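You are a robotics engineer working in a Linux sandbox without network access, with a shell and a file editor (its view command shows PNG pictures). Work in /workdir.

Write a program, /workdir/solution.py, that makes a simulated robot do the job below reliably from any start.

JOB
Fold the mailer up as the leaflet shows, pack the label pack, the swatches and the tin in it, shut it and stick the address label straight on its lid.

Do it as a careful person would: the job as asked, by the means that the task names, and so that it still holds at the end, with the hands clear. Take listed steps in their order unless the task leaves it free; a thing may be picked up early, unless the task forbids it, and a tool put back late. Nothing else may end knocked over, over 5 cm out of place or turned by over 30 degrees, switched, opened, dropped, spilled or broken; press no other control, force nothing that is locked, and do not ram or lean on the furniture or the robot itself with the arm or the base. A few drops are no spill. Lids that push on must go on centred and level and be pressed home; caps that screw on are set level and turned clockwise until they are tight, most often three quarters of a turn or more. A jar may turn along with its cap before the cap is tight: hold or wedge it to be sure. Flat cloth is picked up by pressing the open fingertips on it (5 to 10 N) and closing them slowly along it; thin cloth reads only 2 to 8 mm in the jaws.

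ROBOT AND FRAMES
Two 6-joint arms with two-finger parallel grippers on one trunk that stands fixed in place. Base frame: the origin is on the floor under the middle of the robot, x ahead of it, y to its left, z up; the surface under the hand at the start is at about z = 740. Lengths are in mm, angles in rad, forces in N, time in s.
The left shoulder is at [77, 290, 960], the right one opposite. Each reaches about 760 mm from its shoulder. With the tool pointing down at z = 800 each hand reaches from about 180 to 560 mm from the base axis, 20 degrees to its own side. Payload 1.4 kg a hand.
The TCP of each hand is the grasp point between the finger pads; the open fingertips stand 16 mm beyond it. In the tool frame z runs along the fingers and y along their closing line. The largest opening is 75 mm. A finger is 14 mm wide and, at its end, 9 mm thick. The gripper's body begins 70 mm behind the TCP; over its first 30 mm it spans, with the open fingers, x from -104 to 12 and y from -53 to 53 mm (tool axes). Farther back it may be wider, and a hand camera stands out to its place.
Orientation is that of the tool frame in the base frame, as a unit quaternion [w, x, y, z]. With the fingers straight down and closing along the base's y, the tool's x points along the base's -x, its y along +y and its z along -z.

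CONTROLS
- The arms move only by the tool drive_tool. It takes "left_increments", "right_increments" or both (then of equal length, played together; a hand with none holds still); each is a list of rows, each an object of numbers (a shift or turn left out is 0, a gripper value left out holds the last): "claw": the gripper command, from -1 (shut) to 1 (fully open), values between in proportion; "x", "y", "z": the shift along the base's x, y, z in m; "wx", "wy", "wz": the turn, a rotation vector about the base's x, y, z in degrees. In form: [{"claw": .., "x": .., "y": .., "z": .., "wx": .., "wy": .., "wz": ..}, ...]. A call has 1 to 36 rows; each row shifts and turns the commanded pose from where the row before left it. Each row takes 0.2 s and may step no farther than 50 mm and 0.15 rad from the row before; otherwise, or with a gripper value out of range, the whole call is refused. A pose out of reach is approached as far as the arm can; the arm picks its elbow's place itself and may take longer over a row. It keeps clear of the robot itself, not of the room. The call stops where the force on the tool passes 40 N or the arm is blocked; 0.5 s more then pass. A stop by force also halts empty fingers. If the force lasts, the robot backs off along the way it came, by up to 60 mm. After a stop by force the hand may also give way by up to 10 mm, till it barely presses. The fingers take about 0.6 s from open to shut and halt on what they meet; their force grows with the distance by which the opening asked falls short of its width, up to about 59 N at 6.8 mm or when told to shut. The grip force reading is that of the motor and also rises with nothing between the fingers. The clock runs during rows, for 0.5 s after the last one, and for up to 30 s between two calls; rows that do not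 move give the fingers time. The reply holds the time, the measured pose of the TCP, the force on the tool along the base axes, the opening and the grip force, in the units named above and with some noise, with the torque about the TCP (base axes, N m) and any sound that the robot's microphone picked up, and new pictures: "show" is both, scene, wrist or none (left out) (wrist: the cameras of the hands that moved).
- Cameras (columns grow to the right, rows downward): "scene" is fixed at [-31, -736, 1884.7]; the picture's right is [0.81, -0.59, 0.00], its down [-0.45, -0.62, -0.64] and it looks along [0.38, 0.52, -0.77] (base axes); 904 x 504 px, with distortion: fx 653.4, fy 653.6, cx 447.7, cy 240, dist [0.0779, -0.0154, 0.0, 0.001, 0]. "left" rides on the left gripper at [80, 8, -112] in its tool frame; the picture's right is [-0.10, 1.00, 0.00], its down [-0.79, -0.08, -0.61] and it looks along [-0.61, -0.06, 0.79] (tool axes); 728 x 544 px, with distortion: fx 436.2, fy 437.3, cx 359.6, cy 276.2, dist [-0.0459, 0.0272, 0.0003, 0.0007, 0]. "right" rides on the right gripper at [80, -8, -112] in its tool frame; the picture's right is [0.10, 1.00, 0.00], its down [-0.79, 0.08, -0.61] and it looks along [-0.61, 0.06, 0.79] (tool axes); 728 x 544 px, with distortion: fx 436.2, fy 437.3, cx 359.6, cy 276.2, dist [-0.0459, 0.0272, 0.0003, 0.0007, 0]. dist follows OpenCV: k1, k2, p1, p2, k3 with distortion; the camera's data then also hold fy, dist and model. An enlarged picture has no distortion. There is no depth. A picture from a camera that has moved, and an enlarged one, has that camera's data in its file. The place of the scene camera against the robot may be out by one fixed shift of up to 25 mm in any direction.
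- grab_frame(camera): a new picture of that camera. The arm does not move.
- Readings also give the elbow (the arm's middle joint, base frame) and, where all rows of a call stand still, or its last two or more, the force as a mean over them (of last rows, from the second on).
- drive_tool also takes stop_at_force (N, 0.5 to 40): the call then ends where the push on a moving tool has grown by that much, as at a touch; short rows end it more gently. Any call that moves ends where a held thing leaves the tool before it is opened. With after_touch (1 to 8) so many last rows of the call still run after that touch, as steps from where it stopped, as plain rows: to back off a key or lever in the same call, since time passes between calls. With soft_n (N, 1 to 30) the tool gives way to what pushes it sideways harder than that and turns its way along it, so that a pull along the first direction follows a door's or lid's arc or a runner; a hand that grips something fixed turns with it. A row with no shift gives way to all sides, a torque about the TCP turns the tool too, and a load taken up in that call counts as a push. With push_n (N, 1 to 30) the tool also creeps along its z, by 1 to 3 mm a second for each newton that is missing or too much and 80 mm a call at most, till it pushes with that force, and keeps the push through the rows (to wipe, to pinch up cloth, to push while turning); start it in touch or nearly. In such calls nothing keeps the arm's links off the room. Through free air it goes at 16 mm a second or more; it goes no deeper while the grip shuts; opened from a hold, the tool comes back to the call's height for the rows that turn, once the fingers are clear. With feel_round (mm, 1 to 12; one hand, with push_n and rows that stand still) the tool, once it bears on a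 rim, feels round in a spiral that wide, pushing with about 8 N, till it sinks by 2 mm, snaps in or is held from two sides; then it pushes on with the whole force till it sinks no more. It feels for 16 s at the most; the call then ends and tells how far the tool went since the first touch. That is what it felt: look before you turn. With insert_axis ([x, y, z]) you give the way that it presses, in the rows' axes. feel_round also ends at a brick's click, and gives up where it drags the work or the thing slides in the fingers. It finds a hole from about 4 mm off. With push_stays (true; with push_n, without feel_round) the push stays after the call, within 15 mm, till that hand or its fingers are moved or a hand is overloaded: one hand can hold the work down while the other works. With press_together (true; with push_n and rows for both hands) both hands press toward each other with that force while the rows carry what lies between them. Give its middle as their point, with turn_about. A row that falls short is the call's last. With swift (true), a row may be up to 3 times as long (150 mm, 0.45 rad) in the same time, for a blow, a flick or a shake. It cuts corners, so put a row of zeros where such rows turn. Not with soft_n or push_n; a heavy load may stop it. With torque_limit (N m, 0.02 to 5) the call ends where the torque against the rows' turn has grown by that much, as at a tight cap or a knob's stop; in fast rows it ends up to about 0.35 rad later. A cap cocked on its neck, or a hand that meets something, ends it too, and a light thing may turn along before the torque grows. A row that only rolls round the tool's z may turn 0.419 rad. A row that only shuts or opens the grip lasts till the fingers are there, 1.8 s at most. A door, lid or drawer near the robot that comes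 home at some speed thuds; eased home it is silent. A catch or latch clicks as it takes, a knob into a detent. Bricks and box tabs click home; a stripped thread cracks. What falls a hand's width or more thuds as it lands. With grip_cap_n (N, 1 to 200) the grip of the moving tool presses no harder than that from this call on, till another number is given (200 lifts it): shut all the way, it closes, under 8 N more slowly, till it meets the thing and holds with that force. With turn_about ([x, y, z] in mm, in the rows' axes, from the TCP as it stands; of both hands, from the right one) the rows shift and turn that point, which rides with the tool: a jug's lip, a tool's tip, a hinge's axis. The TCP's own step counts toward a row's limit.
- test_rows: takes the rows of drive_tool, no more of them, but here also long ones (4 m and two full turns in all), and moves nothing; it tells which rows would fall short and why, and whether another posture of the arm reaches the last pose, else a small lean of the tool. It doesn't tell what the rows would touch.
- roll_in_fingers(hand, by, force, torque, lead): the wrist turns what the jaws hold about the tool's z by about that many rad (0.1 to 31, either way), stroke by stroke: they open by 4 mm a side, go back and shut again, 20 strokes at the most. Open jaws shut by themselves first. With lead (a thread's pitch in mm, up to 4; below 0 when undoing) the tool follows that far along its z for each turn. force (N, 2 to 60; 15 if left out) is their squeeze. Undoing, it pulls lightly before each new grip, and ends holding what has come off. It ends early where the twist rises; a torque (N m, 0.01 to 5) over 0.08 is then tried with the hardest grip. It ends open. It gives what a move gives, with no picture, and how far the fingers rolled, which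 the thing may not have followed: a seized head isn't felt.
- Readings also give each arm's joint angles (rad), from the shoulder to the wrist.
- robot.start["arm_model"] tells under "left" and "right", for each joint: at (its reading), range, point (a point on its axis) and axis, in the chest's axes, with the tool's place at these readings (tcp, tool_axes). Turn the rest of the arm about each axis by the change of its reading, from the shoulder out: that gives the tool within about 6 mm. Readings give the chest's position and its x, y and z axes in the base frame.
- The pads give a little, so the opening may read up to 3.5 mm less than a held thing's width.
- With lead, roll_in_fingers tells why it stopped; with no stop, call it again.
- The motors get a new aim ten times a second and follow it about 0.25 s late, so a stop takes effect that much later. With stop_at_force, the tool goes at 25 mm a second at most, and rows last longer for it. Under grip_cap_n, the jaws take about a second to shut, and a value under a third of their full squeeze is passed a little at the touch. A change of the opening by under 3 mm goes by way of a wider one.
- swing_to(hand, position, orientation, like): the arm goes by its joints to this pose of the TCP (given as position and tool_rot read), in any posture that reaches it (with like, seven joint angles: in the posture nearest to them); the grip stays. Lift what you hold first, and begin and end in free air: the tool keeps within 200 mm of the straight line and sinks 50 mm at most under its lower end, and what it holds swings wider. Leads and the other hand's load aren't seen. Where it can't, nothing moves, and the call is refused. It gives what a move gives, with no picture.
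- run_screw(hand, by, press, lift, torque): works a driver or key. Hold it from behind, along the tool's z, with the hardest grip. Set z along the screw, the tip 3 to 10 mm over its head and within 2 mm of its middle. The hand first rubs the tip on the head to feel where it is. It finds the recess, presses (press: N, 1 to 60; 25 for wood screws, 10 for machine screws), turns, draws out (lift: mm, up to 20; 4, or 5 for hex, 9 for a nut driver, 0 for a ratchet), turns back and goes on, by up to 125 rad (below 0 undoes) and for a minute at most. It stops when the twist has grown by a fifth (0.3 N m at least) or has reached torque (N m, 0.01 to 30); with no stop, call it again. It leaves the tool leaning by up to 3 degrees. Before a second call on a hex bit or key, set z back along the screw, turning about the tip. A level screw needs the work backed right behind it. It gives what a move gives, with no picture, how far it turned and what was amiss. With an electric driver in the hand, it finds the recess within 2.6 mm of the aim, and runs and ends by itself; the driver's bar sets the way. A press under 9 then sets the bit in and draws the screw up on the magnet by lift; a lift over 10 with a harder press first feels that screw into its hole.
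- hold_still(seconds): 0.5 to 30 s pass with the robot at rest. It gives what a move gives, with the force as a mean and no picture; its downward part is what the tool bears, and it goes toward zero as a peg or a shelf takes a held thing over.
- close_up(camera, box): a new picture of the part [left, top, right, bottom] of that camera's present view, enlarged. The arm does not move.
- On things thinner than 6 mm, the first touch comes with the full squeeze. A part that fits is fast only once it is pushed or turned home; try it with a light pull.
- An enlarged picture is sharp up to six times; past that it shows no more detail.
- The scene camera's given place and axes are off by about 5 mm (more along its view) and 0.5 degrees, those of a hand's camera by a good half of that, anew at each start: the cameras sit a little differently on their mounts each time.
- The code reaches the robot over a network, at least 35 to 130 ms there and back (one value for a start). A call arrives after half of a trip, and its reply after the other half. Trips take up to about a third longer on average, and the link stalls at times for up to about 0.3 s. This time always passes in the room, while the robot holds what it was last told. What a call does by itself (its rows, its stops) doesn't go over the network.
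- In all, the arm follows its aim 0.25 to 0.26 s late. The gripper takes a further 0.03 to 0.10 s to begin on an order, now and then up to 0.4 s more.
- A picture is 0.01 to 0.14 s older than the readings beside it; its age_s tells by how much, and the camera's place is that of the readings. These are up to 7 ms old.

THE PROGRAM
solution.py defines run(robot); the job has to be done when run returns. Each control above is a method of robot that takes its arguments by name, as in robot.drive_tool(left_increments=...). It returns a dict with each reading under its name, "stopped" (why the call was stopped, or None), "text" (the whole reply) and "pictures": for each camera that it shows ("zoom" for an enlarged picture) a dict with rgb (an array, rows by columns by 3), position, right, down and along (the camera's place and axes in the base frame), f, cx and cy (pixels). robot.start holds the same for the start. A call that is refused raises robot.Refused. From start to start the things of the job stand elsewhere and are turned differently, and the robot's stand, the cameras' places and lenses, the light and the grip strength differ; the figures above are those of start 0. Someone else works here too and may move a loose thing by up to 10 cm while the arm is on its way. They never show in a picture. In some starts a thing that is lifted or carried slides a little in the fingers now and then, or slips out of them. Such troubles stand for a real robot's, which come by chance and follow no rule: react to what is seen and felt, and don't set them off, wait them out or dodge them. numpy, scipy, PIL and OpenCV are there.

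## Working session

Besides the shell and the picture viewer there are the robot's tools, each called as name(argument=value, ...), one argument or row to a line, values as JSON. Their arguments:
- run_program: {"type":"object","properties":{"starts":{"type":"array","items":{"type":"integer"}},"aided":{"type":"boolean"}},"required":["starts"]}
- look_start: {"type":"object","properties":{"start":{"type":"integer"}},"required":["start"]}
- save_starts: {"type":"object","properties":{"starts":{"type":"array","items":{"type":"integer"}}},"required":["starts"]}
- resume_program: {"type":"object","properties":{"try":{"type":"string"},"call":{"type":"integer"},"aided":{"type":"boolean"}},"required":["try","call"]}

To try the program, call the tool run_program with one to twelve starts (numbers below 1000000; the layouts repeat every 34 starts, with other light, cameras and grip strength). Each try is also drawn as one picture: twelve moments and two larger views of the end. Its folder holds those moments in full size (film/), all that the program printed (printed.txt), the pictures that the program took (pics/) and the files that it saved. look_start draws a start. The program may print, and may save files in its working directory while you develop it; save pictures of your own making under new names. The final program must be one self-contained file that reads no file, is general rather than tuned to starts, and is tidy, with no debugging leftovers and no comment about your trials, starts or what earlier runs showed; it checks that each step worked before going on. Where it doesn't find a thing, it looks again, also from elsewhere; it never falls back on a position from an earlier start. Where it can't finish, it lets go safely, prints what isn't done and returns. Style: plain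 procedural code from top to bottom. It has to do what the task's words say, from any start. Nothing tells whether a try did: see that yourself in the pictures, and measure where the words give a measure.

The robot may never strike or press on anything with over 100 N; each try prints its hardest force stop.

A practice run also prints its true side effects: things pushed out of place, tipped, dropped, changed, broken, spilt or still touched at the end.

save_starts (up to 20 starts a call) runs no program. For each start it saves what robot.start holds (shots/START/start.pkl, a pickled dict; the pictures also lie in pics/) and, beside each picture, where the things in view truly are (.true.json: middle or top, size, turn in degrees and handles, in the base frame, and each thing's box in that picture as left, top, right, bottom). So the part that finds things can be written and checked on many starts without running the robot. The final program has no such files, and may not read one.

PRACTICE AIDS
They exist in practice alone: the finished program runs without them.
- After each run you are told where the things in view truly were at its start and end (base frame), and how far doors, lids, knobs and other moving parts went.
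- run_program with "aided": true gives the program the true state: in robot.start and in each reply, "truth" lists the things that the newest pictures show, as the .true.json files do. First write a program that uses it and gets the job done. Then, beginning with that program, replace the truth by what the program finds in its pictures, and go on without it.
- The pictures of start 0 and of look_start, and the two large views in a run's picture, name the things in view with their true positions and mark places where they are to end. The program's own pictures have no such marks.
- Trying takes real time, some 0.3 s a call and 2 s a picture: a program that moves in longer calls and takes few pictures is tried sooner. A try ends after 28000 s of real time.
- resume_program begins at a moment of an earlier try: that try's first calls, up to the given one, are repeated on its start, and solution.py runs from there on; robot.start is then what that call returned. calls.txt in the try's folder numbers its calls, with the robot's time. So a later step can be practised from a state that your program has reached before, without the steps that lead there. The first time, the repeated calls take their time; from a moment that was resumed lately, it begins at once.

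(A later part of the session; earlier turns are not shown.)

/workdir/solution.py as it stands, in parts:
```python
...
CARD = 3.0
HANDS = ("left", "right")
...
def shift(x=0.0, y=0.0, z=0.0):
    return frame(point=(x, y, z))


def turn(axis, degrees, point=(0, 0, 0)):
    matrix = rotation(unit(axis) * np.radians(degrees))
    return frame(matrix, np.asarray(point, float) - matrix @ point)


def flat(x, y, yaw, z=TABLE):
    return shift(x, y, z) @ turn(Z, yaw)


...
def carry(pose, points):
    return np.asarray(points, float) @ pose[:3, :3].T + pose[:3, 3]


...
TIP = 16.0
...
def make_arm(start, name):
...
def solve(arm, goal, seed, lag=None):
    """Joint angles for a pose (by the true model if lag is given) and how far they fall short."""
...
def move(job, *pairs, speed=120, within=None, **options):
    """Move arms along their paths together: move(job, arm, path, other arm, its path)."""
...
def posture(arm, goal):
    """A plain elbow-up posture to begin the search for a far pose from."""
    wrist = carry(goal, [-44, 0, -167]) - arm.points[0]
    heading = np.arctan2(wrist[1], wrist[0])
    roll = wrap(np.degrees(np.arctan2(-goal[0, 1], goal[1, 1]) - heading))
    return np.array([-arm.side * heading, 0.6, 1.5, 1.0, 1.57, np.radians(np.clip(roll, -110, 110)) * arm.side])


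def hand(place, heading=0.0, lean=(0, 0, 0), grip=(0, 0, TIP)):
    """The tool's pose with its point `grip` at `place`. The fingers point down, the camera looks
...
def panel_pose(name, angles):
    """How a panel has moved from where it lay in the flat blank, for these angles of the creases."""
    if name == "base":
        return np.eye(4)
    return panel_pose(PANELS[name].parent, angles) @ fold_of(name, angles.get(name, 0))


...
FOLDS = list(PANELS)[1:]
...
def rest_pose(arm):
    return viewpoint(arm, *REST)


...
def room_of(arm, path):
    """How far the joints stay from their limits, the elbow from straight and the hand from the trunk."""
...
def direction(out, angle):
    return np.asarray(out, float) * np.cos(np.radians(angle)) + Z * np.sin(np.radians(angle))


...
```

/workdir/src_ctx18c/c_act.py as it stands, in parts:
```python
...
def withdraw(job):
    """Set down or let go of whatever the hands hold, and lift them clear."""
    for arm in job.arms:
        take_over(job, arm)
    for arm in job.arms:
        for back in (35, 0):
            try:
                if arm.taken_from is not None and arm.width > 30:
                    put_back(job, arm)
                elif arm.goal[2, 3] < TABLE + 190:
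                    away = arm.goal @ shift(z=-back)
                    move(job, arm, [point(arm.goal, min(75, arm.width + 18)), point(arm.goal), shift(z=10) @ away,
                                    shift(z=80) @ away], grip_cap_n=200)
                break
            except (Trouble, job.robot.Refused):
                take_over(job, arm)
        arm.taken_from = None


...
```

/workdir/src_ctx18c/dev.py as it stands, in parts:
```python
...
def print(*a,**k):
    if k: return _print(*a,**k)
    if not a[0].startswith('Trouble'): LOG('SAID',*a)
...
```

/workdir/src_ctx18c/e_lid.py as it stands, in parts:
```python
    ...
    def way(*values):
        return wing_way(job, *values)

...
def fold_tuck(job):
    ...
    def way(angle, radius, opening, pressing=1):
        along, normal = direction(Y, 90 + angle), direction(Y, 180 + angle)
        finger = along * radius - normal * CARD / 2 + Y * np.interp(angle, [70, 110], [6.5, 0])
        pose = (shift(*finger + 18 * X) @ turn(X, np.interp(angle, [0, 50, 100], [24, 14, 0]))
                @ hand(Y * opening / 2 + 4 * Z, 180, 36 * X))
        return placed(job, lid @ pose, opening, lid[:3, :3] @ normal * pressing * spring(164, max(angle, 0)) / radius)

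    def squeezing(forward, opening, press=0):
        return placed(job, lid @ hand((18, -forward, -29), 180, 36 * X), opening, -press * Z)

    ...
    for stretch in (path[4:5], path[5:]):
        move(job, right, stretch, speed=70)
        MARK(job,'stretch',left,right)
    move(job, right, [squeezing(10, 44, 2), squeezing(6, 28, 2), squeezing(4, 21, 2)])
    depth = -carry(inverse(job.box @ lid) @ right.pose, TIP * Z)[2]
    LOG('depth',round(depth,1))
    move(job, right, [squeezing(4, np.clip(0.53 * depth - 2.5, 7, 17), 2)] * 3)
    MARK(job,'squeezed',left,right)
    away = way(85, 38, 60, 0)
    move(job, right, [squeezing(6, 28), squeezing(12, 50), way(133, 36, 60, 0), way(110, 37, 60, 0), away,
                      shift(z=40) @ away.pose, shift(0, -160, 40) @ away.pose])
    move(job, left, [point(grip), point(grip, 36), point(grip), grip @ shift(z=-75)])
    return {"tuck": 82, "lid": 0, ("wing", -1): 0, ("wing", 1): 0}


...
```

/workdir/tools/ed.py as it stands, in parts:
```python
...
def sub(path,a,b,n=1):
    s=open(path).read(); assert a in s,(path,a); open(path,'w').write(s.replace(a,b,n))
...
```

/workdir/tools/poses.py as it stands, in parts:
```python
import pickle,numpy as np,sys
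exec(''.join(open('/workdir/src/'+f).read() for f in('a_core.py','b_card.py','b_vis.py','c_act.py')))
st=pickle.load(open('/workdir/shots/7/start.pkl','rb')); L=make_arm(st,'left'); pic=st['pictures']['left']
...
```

```bash
cd /workdir; cat src/f_label.py; cat src/c_things.py
```

```text
# ---------------------------------------------------------------- the address label

LABEL_EDGE = edge_points([np.array([(-30, -52.5), (30, -52.5), (30, 52.5), (-30, 52.5)])], 0, 3)


def fit_label(views, pose, hanging=False):
    """Fit the edges of the label, or of its far end if it hangs. Gives its pose and the share that was found."""
    points, directions = (part[LABEL_EDGE[0][:, 1] > (12 if hanging else -60)] for part in LABEL_EDGE)
    spread = (9, 9, 3, 0.1, 0.02, 0.1) if hanging else (9, 9, 0.3, 0.002, 0.002, 0.15)
    papers = [np.where(view.hidden, np.nan,
                       cv2.morphologyEx(view.tints["white"] * 255, cv2.MORPH_CLOSE, np.ones((9, 9)))) for view in views]
    change = np.zeros(6)

    def moved(change):
        return pose @ frame(rotation(change[3:]), change[:3])

    def misses(change):
        places = carry(moved(change), points)
        return np.concatenate([((found - project(view.picture, view.camera, places)) * normals).sum(1)[good]
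                               for view, (found, normals, good, _) in zip(views, matches)] + [change / spread])

    for reach in (30, 24, 16, 10, 6, 4, 3):
        matches = [find_edges(view, paper, view.camera, carry(moved(change), points),
                              directions @ moved(change)[:3, :3].T, reach, 18) for view, paper in zip(views, papers)]
        change = least_squares(misses, change, loss="cauchy", f_scale=reach / 4, x_scale=spread).x
    in_sight = sum(visible.sum() for *_, visible in matches)
    return moved(change), np.sum(np.abs(misses(change)[:-6]) < 1.5) / max(len(points) / 2, in_sight)


def find_label(job, views):
    """The label's pose on its feeder, or None. Its free end is the one toward the right arm."""
    right = job.arms[1]
    for guess in candidates(job, views, "address label", doubt=10)[:20]:
        pose, share = fit_label([view for view in views if view.arm is right], guess)
        if share > 0.72:
            return pose if pose[:2, 1] @ (pose[:2, 3] - right.points[0][:2]) > 0 else pose @ turn(Z, 180)
    return None


def see_label(job):
    """The label's pose on its feeder, from close by."""
    right, name = job.arms[1], "address label"
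    right.opening = 75
    for _ in range(3):
        place, views = job.things[name][:3, 3], []
        heading = wrist_heading(right, place)
        for turned in (95, 60):
            swing(job, right, within_reach(right, lambda lean: [
                hand(place, heading + turned, carry(turn(Z, heading), -lean * X), (-20, 0, 125))])[0])
            views += look(job, right)
        pose, share = fit_label(views, job.things[name])
        LOG('label fit',round(share,2),(inverse(job.things[name])@pose)[:3,3])
        if share > 0.65:
            return pose
        pose = find_label(job, views + [view for place in [REST] + SURVEY for view in look_from(job, place, right)])
        if pose is not None:
            job.things[name] = pose
    raise Trouble("the address label could not be made out")


def label_grip(label, pitch, roll, depth=11.0):
    """The hand at the label's near end, one finger over it and one under it."""
    return label @ hand((0, depth - LABEL_SIZE[1] / 2, 0), 90 + roll * 90, (pitch - 90) * Y)


def peel_label(job, label):
    """Draw the label up off its feeder, and note the side that the hand's camera is on."""
    right = job.arms[1]
    back = shift(*label[:3, :3] @ (0, -30, 0))
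    grips = [(label_grip(label, pitch, roll), roll) for pitch in (28, 34, 40, 46) for roll in (-1, 1)]
    grip, roll = max(grips, key=lambda way: min(0.15, room_of(right, [back @ way[0], way[0], shift(z=70) @ way[0]])))
    right.opening = 26
    swing(job, right, shift(z=70) @ back @ grip)
    move(job, right, back @ grip, within=2)
    move(job, right, point(grip, speed=50), within=1.5, grip_cap_n=200)
    move(job, right, [point(grip, 0), point(grip), point(grip)])
    MARK(job,'gripped',right)
    job.roll = roll
    path = [shift(*label[:3, :3] @ (0, 0.15, 0.52) * length) @ grip for length in (45, 150)]
    try:
        move(job, right, path, speed=30)
    except Stopped:
        move(job, right, point(path[-1], 0), speed=18)


def label_spot(job):
    """The place on the shut lid where the leaflet shows the label."""
    return job.box @ shift(*carry(panel_pose("lid", job.angles), (20, 180.2, 0)))


def look_at_spot(job):
    left, views = job.arms[0], []
    left.opening = 0
    for heading, lean in ((0, (-28, 0, 0)), (-40, (-26, -4, 0))):
        swing(job, left, label_spot(job) @ hand((0, 35, 10), heading, lean, (0, 0, 150)))
        views += look(job, left)
    return views


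def holding(spot, roll, slope, lift=0.0, length=94.5):
    """The hand with the label, whose far edge lies on the lid while the rest rises at this slope."""
    return spot @ hand((0, 52.5, 3 + lift) + length * direction(-Y, slope), 90 + roll * 90, -62 * Y)


def aim_label(job, roll):
    """Hold the label over the lid and see how it hangs. Gives the spot to aim at, allowing for the
    label's drift as it goes down, or None if no label hangs there."""
    right, spot = job.arms[1], label_spot(job)
    right.opening = 0
    swing(job, right, holding(spot, roll, 39, 45))
    move(job, right, holding(spot, roll, 39, 14), within=1.5)
    views = look_at_spot(job)
    tip = frame(spot[:3, :3], carry(right.pose, TIP * Z))
    pose, share = fit_label(views, tip @ shift(0, 74, -59) @ turn(X, -43) @ shift(y=-52.5), hanging=True)
    hangs = flat(*carry(pose, 52.5 * Y)[:2], yaw_of(pose), spot[2, 3]) @ shift(y=-52.5)
    LOG('hangs',round(share,2),carry(inverse(spot)@pose,52.5*Y),round(yaw_of(inverse(spot)@pose),1)); LAB(job)
    return spot @ shift(-4, 4.5) @ inverse(hangs) @ spot if share > 0.4 else None


def smooth_label(job, along):
    """Rub a half of the label on: the fingertips press on it and spread, which doesn't drag the mailer.
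    Gives the height at which they felt the lid."""
    left, spot, heights = job.arms[0], label_spot(job), []

    def way(across, height, opening=None, force=0.0):
        pose = hand((across, along, 3 + along * 0.05 + height), 0, (-30, -3, 0))
        return point(spot @ pose, opening, -force * Z)

    go_above(job, left, way(0, 10).pose, 0, 25)
    for across in (0, 21, -21):
        with suppress(Stopped):
            move(job, left, [way(across, 10, 0), point(way(across, 1).pose, speed=25), way(across, 0, 0, 4)]
                 + [way(across, 0, opening, 7) for opening in (0, 13, 26, 40, 40)] + [way(across, 0, 40, 2)])
        heights.append(carry(left.pose, TIP * Z)[2] - TABLE)
        move(job, left, way(across, 10))
    move(job, left, way(-21, 60))
    return np.median(heights)


def free_finger(job, aim, roll):
    """The finger under the label's stiff end sticks to it. Pitch it upright while pressing on the lid,
    then part the jaws, so that the other finger holds the label down."""
    right = job.arms[1]

    def way(pitch, opening, height, back=0.0, force=0.0):
        under = np.array([0, -42 - back, height])
        pose = hand(under + direction(Y, 90 - pitch) * opening / 2, 90 + roll * 90, (pitch - 90) * Y)
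        return point(aim @ pose, opening, -force * Z)

    move(job, right, [way(28, 0, 11), way(28, 18, 11), way(28, 18, 11)])
    for force in (5, 8, 11):
        with suppress(Stopped):
            for stretch in ([(32, 18, 7, 0, force / 2), (40, 18, 5, 1, force)], [(60, 18, 4, 3, force)],
                            [(80, 18, 2, 5, force), (97, 18, 0, 6, force)]):
                move(job, right, [way(*stage) for stage in stretch], speed=80)
            move(job, right, [way(97, 12 + back, 0.1 * back, back, force + 1) for back in (6, 12, 18, 24)], speed=20)
            SIDE(job,'peeled')
            if (right.pose[:3, 3] - way(97, 36, 0, 24).pose[:3, 3])[2] < 9:
                break
    move(job, right, [way(97, 36, 3, 24, 2), way(97, 36, 27, 24), way(97, 36, 70, 24)], speed=50)
    SIDE(job,'free'); LAB(job)


def label_error(job):
    """How far the label lies from its place and how askew, or None if it isn't seen on the lid."""
    views, spot = look_at_spot(job), label_spot(job)
    pose, share = max((fit_label(views, spot @ shift(y=along)) for along in (0, -9, 9)), key=lambda fit: fit[1])
    off = inverse(spot) @ pose
    LOG('final label',round(share,2),off[:3,3],round(yaw_of(off),1)); LAB(job)
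    return (np.linalg.norm(off[:2, 3]), abs(yaw_of(off))) if share > 0.45 else None


def stick_label(job):
    """Lay the label on the lid from its far edge on. A label that has clung to the finger is still in the hand."""
    left, right = job.arms
    if job.roll is None:
        peel_label(job, see_label(job))
    aim = aim_label(job, job.roll)
    if aim is None:
        job.roll = None
        raise Trouble("the address label is not in the hand")
    move(job, right, holding(aim, job.roll, 39, 9), within=1.5)
    move(job, right, [holding(aim, job.roll, slope) for slope in (39, 36, 28, 18, 10, 5)], speed=27)
    MARK(job,'down',right); LAB(job)
    smooth_label(job, 25)
    swing(job, left, rest_pose(left))
    free_finger(job, aim, job.roll)
    observe(job, tucked_in(job.angles["lid"]))
    job.labelled = label_error(job) is not None


def rub_label(job):
    job.went_home = smooth_label(job, -25) < 72
    return tucked_in(97)
# ---------------------------------------------------------------- the things to pack

TURNS = np.array([0, 12, -12, 24, -24, 36, -36, 52, -52, 70, -70])


def note_thing(job, name, pose):
    """Keep a thing's new pose, turned no farther from the last one than its shape asks."""
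    before = yaw_of(job.things[name])
    turned = 0 if name == "tin" else (yaw_of(pose) - before + 90) % 180 - 90
    job.things[name] = flat(*pose[:2, 3], before + turned, pose[2, 3])


def seek(job, arm, name):
    """Look for a loose thing from where the hand is, else from elsewhere. Tells if it was found."""
    near = job.things[name][:3, 3]
    for place in [None] + SEARCH:
        views = look_from(job, place, arm) if place else look(job, arm)
        for on_mailer in [False] if job.locked else [False, True]:
            pose = find_thing(job, views, name, near, 450 if place else 130, on_mailer)
            if pose is not None:
                note_thing(job, name, pose)
                return True
    return False


def gripping(place, heading, lean):
    """The hand round a thing on the table, leaning back along it."""
    return on_table(hand(place, heading, carry(turn(Z, heading), -lean * X)), 0, 3.5)


def worth_of(job, arm, pose, least=0.04):
    """How freely the arm reaches a grip on the table, and how clear of the fixed things it stays."""
    bulk = carry(pose, BULK + [(x, 0, -120) for x in (65, 105)])
    clearance = value_at(job.clearance, bulk[bulk[:, 2] < TABLE + 105]).min()
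    camera_room = max(bulk[0, 0] - 192, bulk[0, 2] - 866) / 150
    lifted_room = room_of(arm, [shift(z=105) @ pose]) + 0.12
    room = min(room_of(arm, [pose @ shift(z=-75), pose]), camera_room, lifted_room, 0.3) - least
    return room * np.interp(clearance, [-15, 10, 35], [0.01, 0.1, 1]) if room > 0 else room


def grasp_for(job, arm, name, leans, least=0.04):
    """The best of the grips across a thing's short side, and its lean; None where none is in reach."""
    place = job.things[name][:3, 3]
    place = place + X * np.interp(place[0], [240, 265], [10, 0])
    headings = wrist_heading(arm, place) + TURNS if name == "tin" else yaw_of(job.things[name]) + np.array([0, 180])
    grips = [(gripping(place, heading, lean), lean) for heading in headings for lean in leans]
    pose, lean = max(grips, key=lambda grip: worth_of(job, arm, grip[0], least))
    return (pose, lean) if worth_of(job, arm, pose, least) > 0 else (None, None)


def draw_near(job, arm, name):
    """Rake a thing toward the shoulder with the open fingers. Too far off for that, it is dragged by its top."""
    place = job.things[name][:3, 3]
    heading, distance = wrist_heading(arm, place), np.linalg.norm((place - arm.points[0])[:2])
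    outward = carry(turn(Z, heading), X)
    if distance < 615:
        poses = [on_table(reaching(arm, place + outward * length), 30, 5) for length in (48, 10, -30, -70)]
        go_above(job, arm, poses[0], 30, 50)
        move(job, arm, [shift(z=20) @ poses[0], point(poses[0], speed=30)], within=2.5)
        move(job, arm, poses[1:] + [shift(*outward * 10 + Z * 70) @ poses[-1]], speed=70)
    else:
        poses = [on_table(hand(place + outward * length, heading - arm.side * 90, -60 * outward), 0, 17)
                 for length in np.linspace(min(0, 740 - distance), -100, 4)]
        go_above(job, arm, poses[0], 0, 50)
        press_down(job, 4, arm, poses[0], within=3)
        MARK(job,'on top',arm)
        move(job, arm, [point(pose, push=-4 * Z - 2 * outward) for pose in poses], speed=60)
        MARK(job,'dragged',arm)
        let_up(job, arm)


def holds(arm, name):
    return abs(arm.width - THINGS[name].width + 1) < 6


def pick(job, arm, name, leans):
    """Take a thing from the table. Gives the hand's lean, or None if the thing is out of reach."""
    for _ in range(4):
        before = job.things[name]
        pose, lean = grasp_for(job, arm, name, leans)
        if pose is None:
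            return None
        go_above(job, arm, pose @ shift(z=-75), 75, 0)
        if not seek(job, arm, name):
            raise Trouble(f"the {name} is nowhere to be seen")
        if (not np.allclose(arm.goal, pose @ shift(z=-75))
                or np.abs(difference(job.things[name], before) * [1, 1, 1, 0, 0, 120]).max() > 20):
            continue
        pose = shift(z=before[2, 3] - job.things[name][2, 3]) @ job.things[name] @ inverse(before) @ pose
        move(job, arm, [shift(z=60) @ pose, shift(z=26) @ pose], within=2, grip_cap_n=30)
        move(job, arm, [point(pose, speed=40), point(pose, 0), point(pose)])
        move(job, arm, shift(z=25) @ pose)
        if holds(arm, name):
            arm.taken_from = pose
            return lean
        move(job, arm, [point(pose, speed=60), point(pose, 75), point(pose), shift(z=40) @ pose])
    raise Trouble(f"the {name} could not be gripped")


def is_parked(job, name):
    """Whether a thing lies out of the mailer's way, where the hand can take it for packing."""
    arm = job.arms[PACKED[name].hand]
    here, best = (value_at(job.swept, place) for place in (job.things[name][:3, 3], parking_spot(job, arm, name)))
    return here > min(62, best - 12) and grasp_for(job, arm, name, [PACKED[name].lean], 0.14)[0] is not None


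def park(job, name):
    arm = job.arms[PACKED[name].hand]
    lean = pick(job, arm, name, (0, 15, 28, 38, 45))
    spot = parking_spot(job, arm, name)
    LOG('park',name,job.things[name][:2,3],spot[:2],lean)
    if lean is None:
        draw_near(job, arm, name)
    else:
        low = lean < 20 and value_at(job.clearance, np.linspace(job.things[name][:3, 3], spot, 12)).min() > 70
        heading = max(wrist_heading(arm, spot) + TURNS, key=lambda way: min(
            0.18, *(worth_of(job, arm, gripping(spot, way, either)) for either in (lean, PACKED[name].lean))))
        goal, lift = gripping(spot, heading, lean), shift(z=40 if low else 100)
        move(job, arm, [lift @ arm.taken_from, lift @ goal], speed=160)
        set_down(job, arm, goal)
        job.things[name] = flat(*spot[:2], heading)
    seek(job, arm, name)


def lay_in(job, arm, name):
    """Lower what the hand holds into the mailer, let it settle flat, grip it anew and move it to its
    place, clear of the tuck flap's way. Tells if it was still in the hand there."""
    way = PACKED[name]

    def pose(across, back, height):
        return on_table(job.box @ hand((across, back, 0), way.heading, -way.lean * Y), 0, CARD + height)

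    across = carry(inverse(job.box), arm.goal[:3, 3])[0]
    ahead = shift(*job.box[:3, 1] * -45)
    swing(job, arm, shift(z=75) @ arm.goal)
    swing(job, arm, shift(*job.box[:3, 0] * (np.sign(across) * max(280, abs(across)) - across)) @ arm.goal)
    swing(job, arm, ahead @ pose(-arm.side * 280, -3, 105))
    move(job, arm, [point(ahead @ pose(way.down - arm.side * 90, -3, 100), speed=170), pose(way.down, -3, 90),
                    pose(way.down, -3, 72)], within=2.5)
    floor, final, loose = pose(way.down, -1, 3.5), pose(*way.final, 3.5), arm.width + 8
    if holds(arm, name):
        move(job, arm, [pose(way.down, -3, 25), point(floor, speed=50)])
        MARK(job,'floor',arm)
    if holds(arm, name):
        move(job, arm, [point(floor, loose), point(floor), point(floor)])
        move(job, arm, [point(floor, 0), point(floor)])
    if holds(arm, name):
        move(job, arm, [pose(way.down, 0, 7), pose(way.down, way.final[1], 7), pose(*way.final, 6.5)], speed=40)
        MARK(job,'in',arm)
    laid = holds(arm, name)
    if laid:
        move(job, arm, [final, point(final, loose), final, point(pose(*way.final, 30), speed=60)])
    arm.taken_from = None
    move(job, arm, pose(way.final[0], -3, 110))
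    return laid


def is_inside(job, arm, name):
    """Look for a thing in the open mailer."""
    arm.opening, views = 0, []
    for across in (46, -14):
        swing(job, arm, job.box @ hand((-arm.side * across, -14, 135), 90 - arm.side * 90, -10 * Y))
        views += look(job, arm)
    pose = find_thing(job, views, name, job.box[:3, 3], 100, True, 7)
    LOG('inside',name,None if pose is None else (carry(inverse(job.box),pose[:3,3])[:2],round(yaw_of(inverse(job.box)@pose))))
    swing(job, arm, rest_pose(arm))
    return pose is not None and np.all(np.abs(carry(inverse(job.box), pose[:3, 3])[:2]) < (88, 50))


def pack(job, name):
    """Lay a thing in the mailer. If it slips from the hand, see where it has landed."""
    arm = job.arms[PACKED[name].hand]
    if not is_parked(job, name) or pick(job, arm, name, [PACKED[name].lean]) is None:
        park(job, name)
    elif lay_in(job, arm, name) or is_inside(job, arm, name):
        job.packed.append(name)
    else:
        seek(job, arm, name)
```

```bash
cd /workdir; cat > /tmp/t1.py <<'E'
import pickle,numpy as np,itertools
G={'__name__':'sol'};exec(compile(open('/workdir/solution.py').read(),'solution.py','exec'),G);globals().update({k:v for k,v in G.items() if not k.startswith('__')})
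st=pickle.load(open('/workdir/shots/11/start.pkl','rb'))
arms=[make_arm(st,h) for h in HANDS]
print(arms[1].limits)
def away(box,angles):
    lid = panel_pose("lid", angles) @ shift(0, 236.4, CARD / 2) @ turn(X, -90)
    angle,radius,opening=85,38,60
    along, normal = direction(Y, 90 + angle), direction(Y, 180 + angle)
    finger = along * radius - normal * CARD / 2 + Y * np.interp(angle, [70, 110], [6.5, 0])
    pose = (shift(*finger + 18 * X) @ turn(X, np.interp(angle, [0, 50, 100], [24, 14, 0])) @ hand(Y * opening / 2 + 4 * Z, 180, 36 * X))
    return box@lid@pose
for x in (385,405,417):
  for back,lid in ((90,0),(86,0),(84,-4),(82,-8),(90,8)):
    a=dict.fromkeys(FOLDS,0.);a['back']=back;a['lid']=lid
    p=away(flat(x,0,-90),a)
    out=[]
    for s in ((0,0,0),(0,0,40),(0,-160,40),(-25,-150,40),(-40,-150,35),(-50,-150,30)):
        q=shift(*s)@p;j,sh=solve(arms[1],q,posture(arms[1],q));out.append(f'{room_of(arms[1],[q]):.2f}/{sh:.0f}')
    q=shift(0,-160,40)@p;j,sh=solve(arms[1],q,posture(arms[1],q))
    print(x,back,lid,np.round(q[:3,3]),out,np.round(j,2))
E
python3 /tmp/t1.py; python3 - <<'E'
import json,glob
for f in sorted(glob.glob('/workdir/runs/105_start215/pics/5[4-7]*json'))+sorted(glob.glob('/workdir/runs/105_start215/pics/6*json')):
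    d=json.load(open(f));print(f[-16:],d.get('position'))
E
sed -n 485,535p runs/105_start215/calls.txt | tr '\n' ';'
```

```text
[[-2.58309  3.01942]
 [-1.53589  2.05949]
 [ 0.03491  3.05433]
 [-1.53589  1.53589]
 [ 0.03491  3.10669]
 [-2.05949  2.05949]]
385 90 0 [ 439. -187.  983.] ['0.70/0', '0.54/0', '0.35/0', '0.41/0', '0.45/0', '0.48/0'] [ 0.14  0.33  1.45  1.18  0.96 -1.4 ]
385 86 0 [ 453. -187.  983.] ['0.56/0', '0.39/0', '0.22/0', '0.29/0', '0.34/0', '0.37/0'] [ 0.13  0.46  1.27  1.32  0.95 -1.41]
385 84 -4 [ 470. -187.  981.] ['0.28/0', '0.00/0', '0.01/0', '0.10/0', '0.16/0', '0.21/0'] [ 0.12  0.66  0.96  1.53  0.94 -1.43]
385 82 -8 [ 486. -187.  978.] ['-1.21/51', '-1.04/34', '-2.12/142', '-1.10/40', '-0.80/10', '0.02/0'] [ 0.11  0.85  0.6   1.54  0.92 -1.43]
385 90 8 [ 420. -187.  981.] ['0.93/0', '0.78/0', '0.58/0', '0.62/0', '0.64/0', '0.67/0'] [ 0.15  0.13  1.73  0.96  0.98 -1.39]
405 90 0 [ 459. -187.  983.] ['0.64/0', '0.48/0', '0.31/0', '0.38/0', '0.42/0', '0.45/0'] [ 0.13  0.42  1.34  1.22  0.96 -1.41]
405 86 0 [ 473. -187.  983.] ['0.45/0', '0.24/0', '0.17/0', '0.25/0', '0.30/0', '0.34/0'] [ 0.12  0.55  1.13  1.37  0.95 -1.42]
405 84 -4 [ 490. -187.  981.] ['0.03/0', '-0.78/8', '-1.00/30', '0.04/0', '0.11/0', '0.16/0'] [ 0.11  0.79  0.74  1.54  0.94 -1.43]
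405 82 -8 [ 506. -187.  978.] ['-0.93/23', '-1.11/41', '-1.61/91', '-1.69/99', '-1.10/40', '-0.86/16'] [ 0.1   1.15  0.03  1.54  0.92 -1.44]
405 90 8 [ 440. -187.  981.] ['0.89/0', '0.74/0', '0.56/0', '0.60/0', '0.63/0', '0.66/0'] [ 0.14  0.21  1.64  0.98  0.98 -1.4 ]
417 90 0 [ 471. -187.  983.] ['0.58/0', '0.41/0', '0.29/0', '0.36/0', '0.40/0', '0.44/0'] [ 0.13  0.47  1.26  1.25  0.96 -1.42]
417 86 0 [ 485. -187.  983.] ['0.35/0', '0.11/0', '0.13/0', '0.22/0', '0.28/0', '0.32/0'] [ 0.12  0.61  1.03  1.4   0.95 -1.43]
417 84 -4 [ 502. -187.  981.] ['-0.24/0', '-0.88/18', '-1.42/72', '-0.72/2', '0.07/0', '0.13/0'] [ 0.11  0.93  0.47  1.54  0.94 -1.44]
417 82 -8 [ 518. -187.  978.] ['-0.98/28', '-1.14/44', '-1.67/97', '-2.16/146', '-1.45/75', '-1.05/35'] [ 0.1   1.15  0.03  1.54  0.92 -1.44]
417 90 8 [ 452. -187.  981.] ['0.87/0', '0.72/0', '0.54/0', '0.59/0', '0.62/0', '0.65/0'] [ 0.14  0.26  1.58  0.99  0.98 -1.41]
cs/548_left.json [288.2, 401.9, 1024.1]
s/549_right.json [277.7, -404.6, 1029.6]
s/552_right.json [346.1, -359.9, 947.0]
cs/571_left.json [286.2, 402.2, 1022.8]
s/572_right.json [279.4, -404.6, 1024.8]
cs/600_left.json [283.3, 396.0, 986.9]
s/601_right.json [278.4, -404.9, 1024.6]
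cs/605_left.json [255.8, 263.7, 1065.4]
s/606_right.json [246.5, -270.1, 1106.1]
cs/609_left.json [284.8, 398.4, 986.5]
s/610_right.json [279.4, -403.8, 1024.3]
485 878.9 s drive_tool;486 881.7 s drive_tool;487 885.0 s drive_tool;488 885.9 s drive_tool;489 886.7 s drive_tool;490 887.5 s drive_tool;491 889.2 s drive_tool;492 890.4 s drive_tool;493 891.8 s drive_tool;494 893.6 s drive_tool;495 895.5 s drive_tool;496 897.0 s drive_tool;497 901.1 s drive_tool;498 902.5 s hold_still;499 902.5 s grab_frame;500 902.6 s grab_frame;501 906.4 s drive_tool;502 907.7 s hold_still;503 907.8 s grab_frame;504 909.1 s drive_tool;505 909.9 s drive_tool;506 910.6 s drive_tool;507 912.4 s drive_tool;508 913.2 s drive_tool;509 914.4 s drive_tool;510 915.3 s drive_tool;511 918.7 s drive_tool;512 921.5 s drive_tool;513 923.0 s drive_tool;514 924.2 s drive_tool;515 925.6 s drive_tool;516 926.8 s drive_tool;517 928.6 s drive_tool;518 930.0 s drive_tool;519 932.3 s drive_tool;520 933.6 s hold_still;521 933.7 s grab_frame;522 933.8 s grab_frame;523 937.2 s drive_tool;524 939.4 s drive_tool;525 940.3 s drive_tool;526 941.3 s drive_tool;527 942.0 s drive_tool;528 942.8 s drive_tool;529 944.2 s drive_tool;530 946.1 s drive_tool;531 947.1 s drive_tool;532 948.0 s drive_tool;533 949.0 s drive_tool;534 951.0 s drive_tool;535 952.7 s drive_tool;
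```

```bash
cd /workdir; cat > /tmp/t2.py <<'E'
import pickle,numpy as np,itertools,sys,traceback
G={'__name__':'sol'};exec(compile(open('/workdir/solution.py').read(),'solution.py','exec'),G);globals().update({k:v for k,v in G.items() if not k.startswith('__')})
st=pickle.load(open('/workdir/shots/11/start.pkl','rb'))
rec=[]
def fsend(job,arms,commands,**o):
    for arm,c in zip(arms,commands):
        ln=[f for f in traceback.extract_stack() if f.name==cur][0].lineno
        for j,_ in c:
            sp=np.minimum(j-arm.limits[:,0]-[0,0,0.35,0,0,0],arm.limits[:,1]-j)
            rec.append((round(sp.min(),2),arm.name,int(sp.argmin())+1,ln))
        arm.joints=arm.aim.copy();arm.command=c[-1][0];arm.pose=arm.goal;arm.force=np.zeros(3)
G['send']=fsend
x=float(sys.argv[1])
for back,lid in ((90,0),(86,0),(84,-2),(84,-5)):
  for cur,extra in (('fold_tuck',{}),('crease_wings',{'tuck':82}),('lower_wings',{'tuck':82,('wing',1):35,('wing',-1):35}),('push_lid',{'tuck':82,('wing',1):87,('wing',-1):87,'lid':42})):
    arms=[make_arm(st,h) for h in HANDS]
    for a in arms:
        a.aim=solve(a,rest_pose(a),posture(a,rest_pose(a)))[0];a.goal=a.pose=rest_pose(a);a.joints=a.aim.copy();a.command=a.aim.copy();a.force=np.zeros(3)
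    a=dict.fromkeys(FOLDS,0.);a['back']=back;a['lid']=lid;a.update(extra)
    job=SimpleNamespace(arms=arms,angles=a,box=flat(x,0,-90))
    rec.clear()
    try: G[cur](job);msg=''
    except Trouble as e: msg=str(e)
    print(x,back,lid,cur,min(rec) if rec else None,msg)
E
for x in 385 395 405 415; do OMP_NUM_THREADS=1 python3 /tmp/t2.py $x > /tmp/t2_$x.txt & done; wait; cat /tmp/t2_*.txt; grep -n "def fold_tuck" solution.py; python3 - <<'E'
import json
d=json.load(open('/workdir/shots/11/pics/000_scene.true.json'));print([t.get('name') for t in d['things']])
E
grep -h -i -E "edge|third" runs/*/log.txt | head
```

```text
385.0 90 0 fold_tuck (np.float64(0.33), 'left', 5, 1893) 
385.0 90 0 crease_wings (np.float64(0.54), 'left', 4, 1826) 
385.0 90 0 lower_wings (np.float64(0.39), 'left', 3, 1866) 
385.0 90 0 push_lid (np.float64(0.54), 'right', 4, 1931) 
385.0 86 0 fold_tuck (np.float64(0.2), 'right', 4, 1907) 
385.0 86 0 crease_wings (np.float64(0.49), 'left', 4, 1826) 
385.0 86 0 lower_wings (np.float64(0.41), 'left', 3, 1866) 
385.0 86 0 push_lid (np.float64(0.44), 'right', 4, 1931) 
385.0 84 -2 fold_tuck (np.float64(0.06), 'right', 4, 1907) 
385.0 84 -2 crease_wings (np.float64(0.35), 'left', 4, 1826) 
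385.0 84 -2 lower_wings (np.float64(0.42), 'left', 3, 1866) 
385.0 84 -2 push_lid (np.float64(0.38), 'right', 4, 1931) 
385.0 84 -5 fold_tuck (np.float64(0.18), 'right', 4, 1902) the right hand cannot reach [ 472. -187.  981.]
385.0 84 -5 crease_wings (np.float64(0.26), 'left', 4, 1826) 
385.0 84 -5 lower_wings (np.float64(0.34), 'left', 4, 1861) 
385.0 84 -5 push_lid (np.float64(0.38), 'right', 4, 1931) 
395.0 90 0 fold_tuck (np.float64(0.31), 'right', 4, 1907) 
395.0 90 0 crease_wings (np.float64(0.54), 'left', 4, 1826) 
395.0 90 0 lower_wings (np.float64(0.43), 'left', 3, 1866) 
395.0 90 0 push_lid (np.float64(0.54), 'right', 4, 1931) 
395.0 86 0 fold_tuck (np.float64(0.17), 'right', 4, 1907) 
395.0 86 0 crease_wings (np.float64(0.45), 'left', 4, 1826) 
395.0 86 0 lower_wings (np.float64(0.45), 'left', 3, 1866) 
395.0 86 0 push_lid (np.float64(0.43), 'right', 4, 1931) 
395.0 84 -2 fold_tuck (np.float64(0.02), 'right', 4, 1907) 
395.0 84 -2 crease_wings (np.float64(0.32), 'left', 4, 1826) 
395.0 84 -2 lower_wings (np.float64(0.4), 'left', 4, 1861) 
395.0 84 -2 push_lid (np.float64(0.37), 'right', 4, 1931) 
395.0 84 -5 fold_tuck (np.float64(0.11), 'right', 4, 1902) the right hand cannot reach [482. -27. 981.]
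395.0 84 -5 crease_wings (np.float64(0.22), 'left', 4, 1826) 
395.0 84 -5 lower_wings (np.float64(0.31), 'left', 4, 1861) 
395.0 84 -5 push_lid (np.float64(0.37), 'right', 4, 1931) 
405.0 90 0 fold_tuck (np.float64(0.29), 'right', 4, 1907) 
405.0 90 0 crease_wings (np.float64(0.53), 'left', 4, 1826) 
405.0 90 0 lower_wings (np.float64(0.47), 'left', 3, 1866) 
405.0 90 0 push_lid (np.float64(0.54), 'right', 4, 1931) 
405.0 86 0 fold_tuck (np.float64(0.15), 'right', 4, 1907) 
405.0 86 0 crease_wings (np.float64(0.42), 'left', 4, 1826) 
405.0 86 0 lower_wings (np.float64(0.49), 'left', 3, 1866) 
405.0 86 0 push_lid (np.float64(0.41), 'right', 4, 1931) 
405.0 84 -2 fold_tuck (np.float64(0.0), 'right', 4, 1907) 
405.0 84 -2 crease_wings (np.float64(0.29), 'left', 4, 1826) 
405.0 84 -2 lower_wings (np.float64(0.37), 'left', 4, 1861) 
405.0 84 -2 push_lid (np.float64(0.35), 'right', 4, 1931) 
405.0 84 -5 fold_tuck (np.float64(0.0), 'right', 4, 1902) the right hand cannot reach [492. -27. 961.]
405.0 84 -5 crease_wings (np.float64(0.18), 'left', 4, 1826) 
405.0 84 -5 lower_wings (np.float64(0.27), 'left', 4, 1861) 
405.0 84 -5 push_lid (np.float64(0.35), 'right', 4, 1931) 
415.0 90 0 fold_tuck (np.float64(0.27), 'right', 4, 1907) 
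415.0 90 0 crease_wings (np.float64(0.53), 'left', 4, 1826) 
415.0 90 0 lower_wings (np.float64(0.51), 'left', 3, 1866) 
415.0 90 0 push_lid (np.float64(0.53), 'right', 4, 1931) 
415.0 86 0 fold_tuck (np.float64(0.11), 'right', 4, 1907) 
415.0 86 0 crease_wings (np.float64(0.39), 'left', 4, 1826) 
415.0 86 0 lower_wings (np.float64(0.47), 'left', 4, 1861) 
415.0 86 0 push_lid (np.float64(0.4), 'right', 4, 1931) 
415.0 84 -2 fold_tuck (np.float64(0.13), 'right', 4, 1902) the right hand cannot reach [495. -27. 982.]
415.0 84 -2 crease_wings (np.float64(0.25), 'left', 4, 1826) 
415.0 84 -2 lower_wings (np.float64(0.34), 'left', 4, 1861) 
415.0 84 -2 push_lid (np.float64(0.33), 'right', 4, 1931) 
415.0 84 -5 fold_tuck (np.float64(0.12), 'left', 4, 1893) the right hand cannot reach [501. -27. 941.]
415.0 84 -5 crease_wings (np.float64(0.14), 'left', 4, 1826) 
415.0 84 -5 lower_wings (np.float64(0.24), 'left', 4, 1861) 
415.0 84 -5 push_lid (np.float64(0.33), 'right', 4, 1931) 
1873:def fold_tuck(job):
['mailer', 'label pack', 'mailer inside', 'swatches', 'tin', 'address label', 'mailer left front ear', 'mailer left wall top', 'mailer left inner wall', 'mailer left outer wall', 'mailer right front ear', 'mailer front wall', 'mailer right outer wall', 'mailer left back ear', 'mailer right wall top', 'mailer right inner wall']
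[96 169s] edge  r:tip[ 59.  -88.1  42.2] err[-3.   0.2 -3.3] F[ 0.1 -3.1 -3.3] w0 F=62 rfe=1 box=[395, -51, 741],-1,t0
[187 331s] edge  r:tip[118.5  82.   36.4] err[-2.8 -3.  -2.6] F[ 2.1  1.  -2.4] w0 F=75 lfe=-9 lI~19 rfe~-9 rbe=68 rP=1 rI~24 box=[396, -78, 741],-91,t0
[220 394s] edge  l:tip[-121.6   86.1   37.8] err[-0.1  1.1 -1.6] F[-0.9  0.1 -1.6] w0 F=70 lfe~-10 lbe=63 lI~19 rfe=-9 rbe=91 rP=1 rI~24 box=[397, -71, 741],-92,t0
[299 522s] EXC Stopped('the arm was stopped: it could not go on') [('run', 'roll_side(job,-1)'), ('roll_side', 'approach_edge(job, arm, path[0].pose, out, 75)'), ('approach_edge', 'move(job, arm, point(shift(z=12) @ before, speed=8')]
[264 496s] EXC Stopped('the arm was stopped: it could not go on') [('run', 'roll_side(job,1)'), ('roll_side', 'approach_edge(job, arm, path[0].pose, side * X, 0)'), ('approach_edge', 'move(job, arm, point(shift(z=12) @ before, speed=8')]
[46 61s] survey 19 0.53 edge 296 first [400.  25.] 180 0 second [385. -20.] -94
[46 68s] survey 19 0.56 edge 288 first [400. -25.] 0 25 second [385. -40.] -94
[46 64s] survey 21 0.51 edge 192 first [400. -25.] 0 0 second [375.  70.] -100
[46 64s] survey 21 0.47 edge 248 first [400.  85.] 180 0 second [365.  70.] -100
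[46 66s] survey 19 0.53 edge 288 first [400. -25.] 0 25 second [385. -40.] -94
```

```bash
cd /workdir; python3 - <<'E'
import cv2,numpy as np
d='/workdir/runs/105_start215/pics/'
ims=[cv2.resize(cv2.imread(d+n+'.png'),(546,408)) for n in ('571_left','572_right','600_left','601_right','605_left','606_right')]
cv2.imwrite('/workdir/v/a.png',np.vstack([np.hstack(ims[0::2]),np.hstack(ims[1::2])]))
E
python3 tools/inside.py 2>&1 | head -3; cat tools/inside.py
```

```text
Traceback (most recent call last):
  File "/workdir/tools/inside.py", line 12, in <module>
    cv2.imwrite('/workdir/v/a.png',np.vstack([np.hstack(I[i:i+6]) for i in range(0,len(I),6)]))
"""Sheet of the pictures taken right after the last thing was packed (final-build runs)."""
import cv2,numpy as np,glob,sys,os
I=[]
for d in [d for p in sys.argv[1:] for d in sorted(glob.glob('/workdir/runs/'+p))]:
    P=sorted(glob.glob(d+'/pics/*.png'),key=lambda f:int(os.path.basename(f).split('_')[0]))
    def green(f):
        im=cv2.imread(f).astype(float)+8; return ((im[...,1]-np.maximum(im[...,0],im[...,2]))/im[...,1]>0.2).sum()
    k=max(i for i,f in enumerate(P) if i>len(P)/2 and f.endswith('right.png') and not P[i-1].endswith(f'{int(os.path.basename(f).split("_")[0])-1:03d}_left.png') and green(f)>800)
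    for f in P[k+1:k+3]:
        im=cv2.resize(cv2.imread(f)[:400,100:630],(265,200),interpolation=cv2.INTER_AREA); cv2.putText(im,d[-3:]+' '+os.path.basename(f)[:5],(4,16),0,0.5,(0,0,255),2); I.append(im)
while len(I)%6: I.append(I[0]*0)
cv2.imwrite('/workdir/v/a.png',np.vstack([np.hstack(I[i:i+6]) for i in range(0,len(I),6)]))
```

View /workdir/v/a.png

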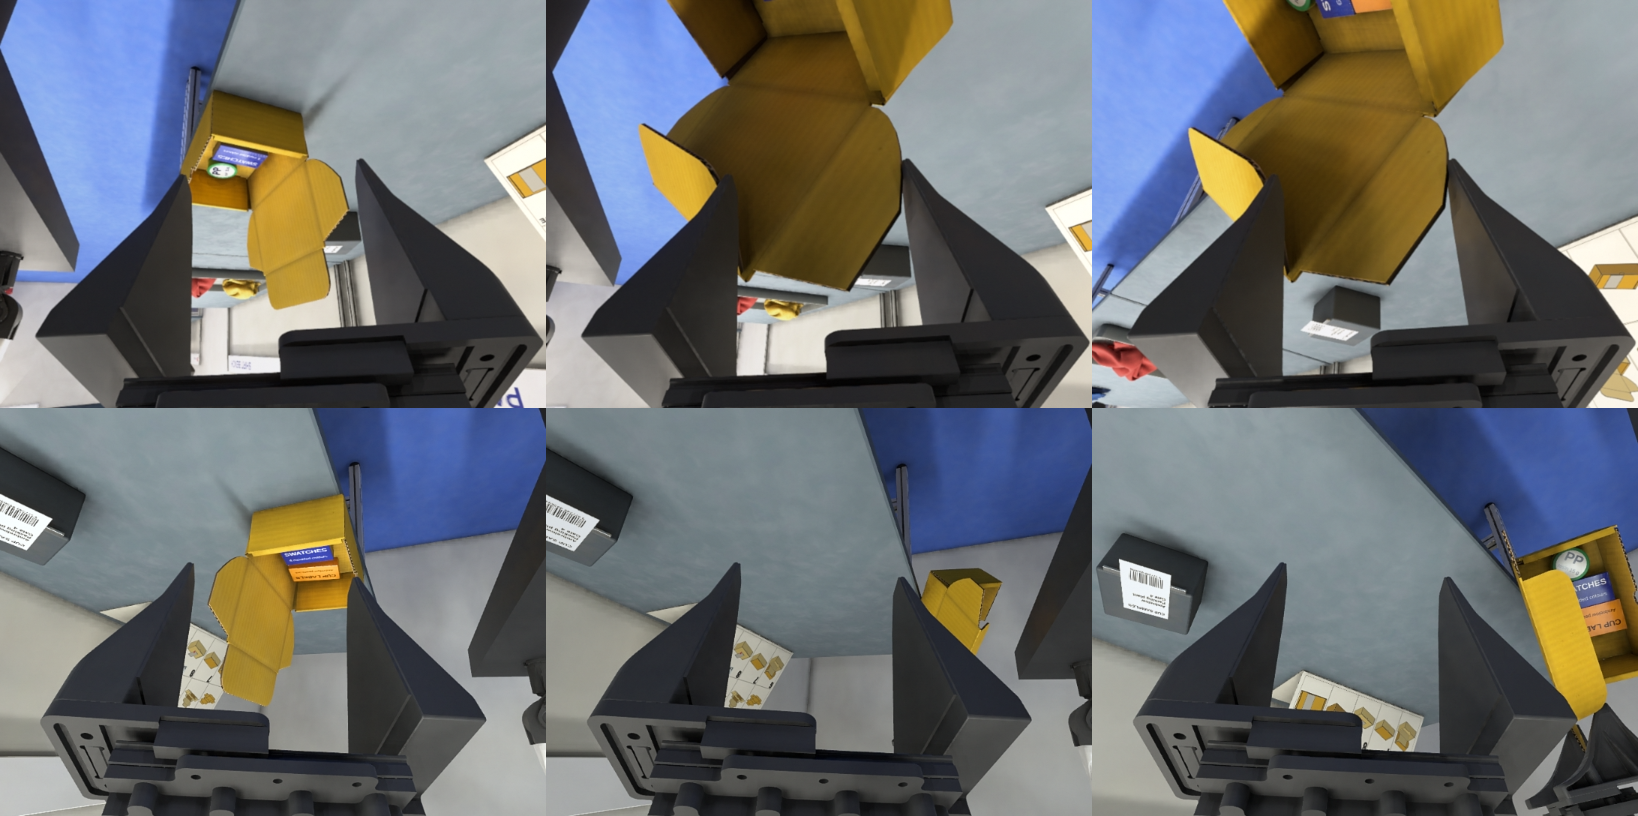

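```bash
cd /workdir/src; python3 - <<'E'
exec(open('/workdir/tools/ed.py').read())
sub('e_lid.py','''    away = way(85, 38, 60, 0)
    move(job, right, [squeezing(6, 28), squeezing(12, 50), way(133, 36, 60, 0), way(110, 37, 60, 0), away,
                      shift(z=40) @ away.pose, shift(0, -160, 40) @ away.pose])
''','''    away = way(85, 38, 60, 0)
    above = shift(z=44) @ turn(job.box[:3, 0], 14, carry(away.pose, TIP * Z)) @ away.pose
    move(job, right, [squeezing(6, 28), squeezing(12, 50), way(133, 36, 60, 0), way(110, 37, 60, 0), away, above,
                      shift(-25, -160) @ above])
''')
sub('c_act.py','for back in (35, 0):','for back in (75, 35, 0):')
E
cd ..; ./mk final; sed -i "s/((90,0),(86,0),(84,-2),(84,-5))/((90,8),(90,0),(86,0),(84,-2),(84,-4),(84,-6))/; s/for cur,extra in (('fold_tuck',{}),.*/for cur,extra in (('fold_tuck',{}),):/" /tmp/t2.py; for x in 385 395 405 415; do OMP_NUM_THREADS=1 python3 /tmp/t2.py $x > /tmp/t2_$x.txt & done; wait; cat /tmp/t2_*.txt; sed -n 1885,1912p solution.py | cat -n | sed 's/^ *\([0-9]*\)/\1+1884/' | cut -c1-150
```

```text
385.0 90 8 fold_tuck (np.float64(0.32), 'left', 5, 1893) 
385.0 90 0 fold_tuck (np.float64(0.33), 'left', 5, 1893) 
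385.0 86 0 fold_tuck (np.float64(0.33), 'left', 5, 1893) 
385.0 84 -2 fold_tuck (np.float64(0.31), 'left', 4, 1893) 
385.0 84 -4 fold_tuck (np.float64(0.23), 'right', 4, 1902) 
385.0 84 -6 fold_tuck (np.float64(0.13), 'right', 4, 1902) 
395.0 90 8 fold_tuck (np.float64(0.32), 'left', 5, 1893) 
395.0 90 0 fold_tuck (np.float64(0.33), 'left', 5, 1893) 
395.0 86 0 fold_tuck (np.float64(0.33), 'left', 5, 1893) 
395.0 84 -2 fold_tuck (np.float64(0.26), 'right', 4, 1902) 
395.0 84 -4 fold_tuck (np.float64(0.17), 'right', 4, 1902) 
395.0 84 -6 fold_tuck (np.float64(0.04), 'right', 4, 1902) 
405.0 90 8 fold_tuck (np.float64(0.32), 'left', 5, 1893) 
405.0 90 0 fold_tuck (np.float64(0.33), 'left', 5, 1893) 
405.0 86 0 fold_tuck (np.float64(0.33), 'left', 5, 1893) 
405.0 84 -2 fold_tuck (np.float64(0.21), 'right', 4, 1902) 
405.0 84 -4 fold_tuck (np.float64(0.09), 'right', 4, 1902) 
405.0 84 -6 fold_tuck (np.float64(0.12), 'left', 4, 1893) the right hand cannot reach [492. -27. 933.]
415.0 90 8 fold_tuck (np.float64(0.32), 'left', 5, 1893) 
415.0 90 0 fold_tuck (np.float64(0.33), 'left', 5, 1893) 
415.0 86 0 fold_tuck (np.float64(0.33), 'left', 5, 1893) 
415.0 84 -2 fold_tuck (np.float64(0.13), 'right', 4, 1902) 
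415.0 84 -4 fold_tuck (np.float64(0.15), 'left', 4, 1893) the right hand cannot reach [502. -27. 910.]
415.0 84 -6 fold_tuck (np.float64(0.07), 'right', 3, 1894) the right hand cannot reach [506. -27. 948.]
1+1884	
2+1884	    def squeezing(forward, opening, press=0):
3+1884	        return placed(job, lid @ hand((18, -forward, -29), 180, 36 * X), opening, -press * Z)
4+1884	
5+1884	    grip = job.box @ lid @ hand((-75, 0, -46), 0, -68 * X)
6+1884	    path = [way(-20, 46, 0), way(-5, 43, 0), way(25, 45, 0, 1.4), way(45, 52, 0, 1.6), way(60, 49, 0, 1.5),
7+1884	            way(65, 45, 20, 1.3), way(70, 42, 40), way(76, 40, 60), way(95, 38, 60), way(115, 37, 60), way(133, 36, 60)]
8+1884	    left.opening, right.opening = 48, 0
9+1884	    swing(job, left, grip @ shift(z=-85), right, shift(0, -140, 45) @ path[0].pose)
10+1884	    move(job, left, grip, right, [shift(z=40) @ path[0].pose, path[0].pose], within=2.5, grip_cap_n=200)
11+1884	    move(job, left, [point(grip, 0), point(grip), point(grip, push=-4 * Z), point(grip, push=-8 * Z)])
12+1884	    move(job, right, path[1:4], speed=70)
13+1884	    for force in (1.5, 3, 4.5, 6, 7.5):
14+1884	        if (carry(right.pose, TIP * Z) - carry(right.goal, TIP * Z)) @ job.box[:3, 1] < 5:
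15+1884	            break
16+1884	        move(job, right, [point(path[3].pose, push=path[3].push - force * job.box[:3, 1])] * 2)
17+1884	    for stretch in (path[4:5], path[5:]):
18+1884	        move(job, right, stretch, speed=70)
19+1884	    move(job, right, [squeezing(10, 44, 2), squeezing(6, 28, 2), squeezing(4, 21, 2)])
20+1884	    depth = -carry(inverse(job.box @ lid) @ right.pose, TIP * Z)[2]
21+1884	    move(job, right, [squeezing(4, np.clip(0.53 * depth - 2.5, 7, 17), 2)] * 3)
22+1884	    away = way(85, 38, 60, 0)
23+1884	    above = shift(z=44) @ turn(job.box[:3, 0], 14, carry(away.pose, TIP * Z)) @ away.pose
24+1884	    move(job, right, [squeezing(6, 28), squeezing(12, 50), way(133, 36, 60, 0), way(110, 37, 60, 0), away, above,
25+1884	                      shift(-25, -160) @ above])
26+1884	    move(job, left, [point(grip), point(grip, 36), point(grip), grip @ shift(z=-75)])
27+1884	    return {"tuck": 82, "lid": 0, ("wing", -1): 0, ("wing", 1): 0}
28+1884	
```

```bash
cd /workdir; ./mk; timeout 200 ./dr 22 29; ./mk final; awk 'length>120' solution.py | wc -l; python3 tools/unused.py; python3 -m py_compile solution.py && diff solution_v3.py solution.py; cp solution.py solution_v4.py; rm -rf src_ctx19a; cp -r src src_ctx19a
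```

```text
# 22
# 29
0
unused local rows_for own
attrs never read set()
1054c1054
<         for back in (35, 0):
---
>         for back in (75, 35, 0):
1907,1908c1907,1909
<     move(job, right, [squeezing(6, 28), squeezing(12, 50), way(133, 36, 60, 0), way(110, 37, 60, 0), away,
<                       shift(z=40) @ away.pose, shift(0, -160, 40) @ away.pose])
---
>     above = shift(z=44) @ turn(job.box[:3, 0], 14, carry(away.pose, TIP * Z)) @ away.pose
>     move(job, right, [squeezing(6, 28), squeezing(12, 50), way(133, 36, 60, 0), way(110, 37, 60, 0), away, above,
>                       shift(-25, -160) @ above])
```

```bash
cd /workdir; ./mk; (time JOB=/workdir/v/job22.pkl OMP_NUM_THREADS=1 timeout 150 python3 -W ignore tools/dry.py 22 2>&1 | tail -8 | cut -c1-200) 2>&1; grep -c . /tmp/dry22/log.txt; grep '!!' /tmp/dry22/log.txt | cut -c1-160 | tail; ./mk final; cmp solution.py solution_v4.py
```

```text
real	2m30.069s
user	1m57.299s
sys	0m14.868s
8
```

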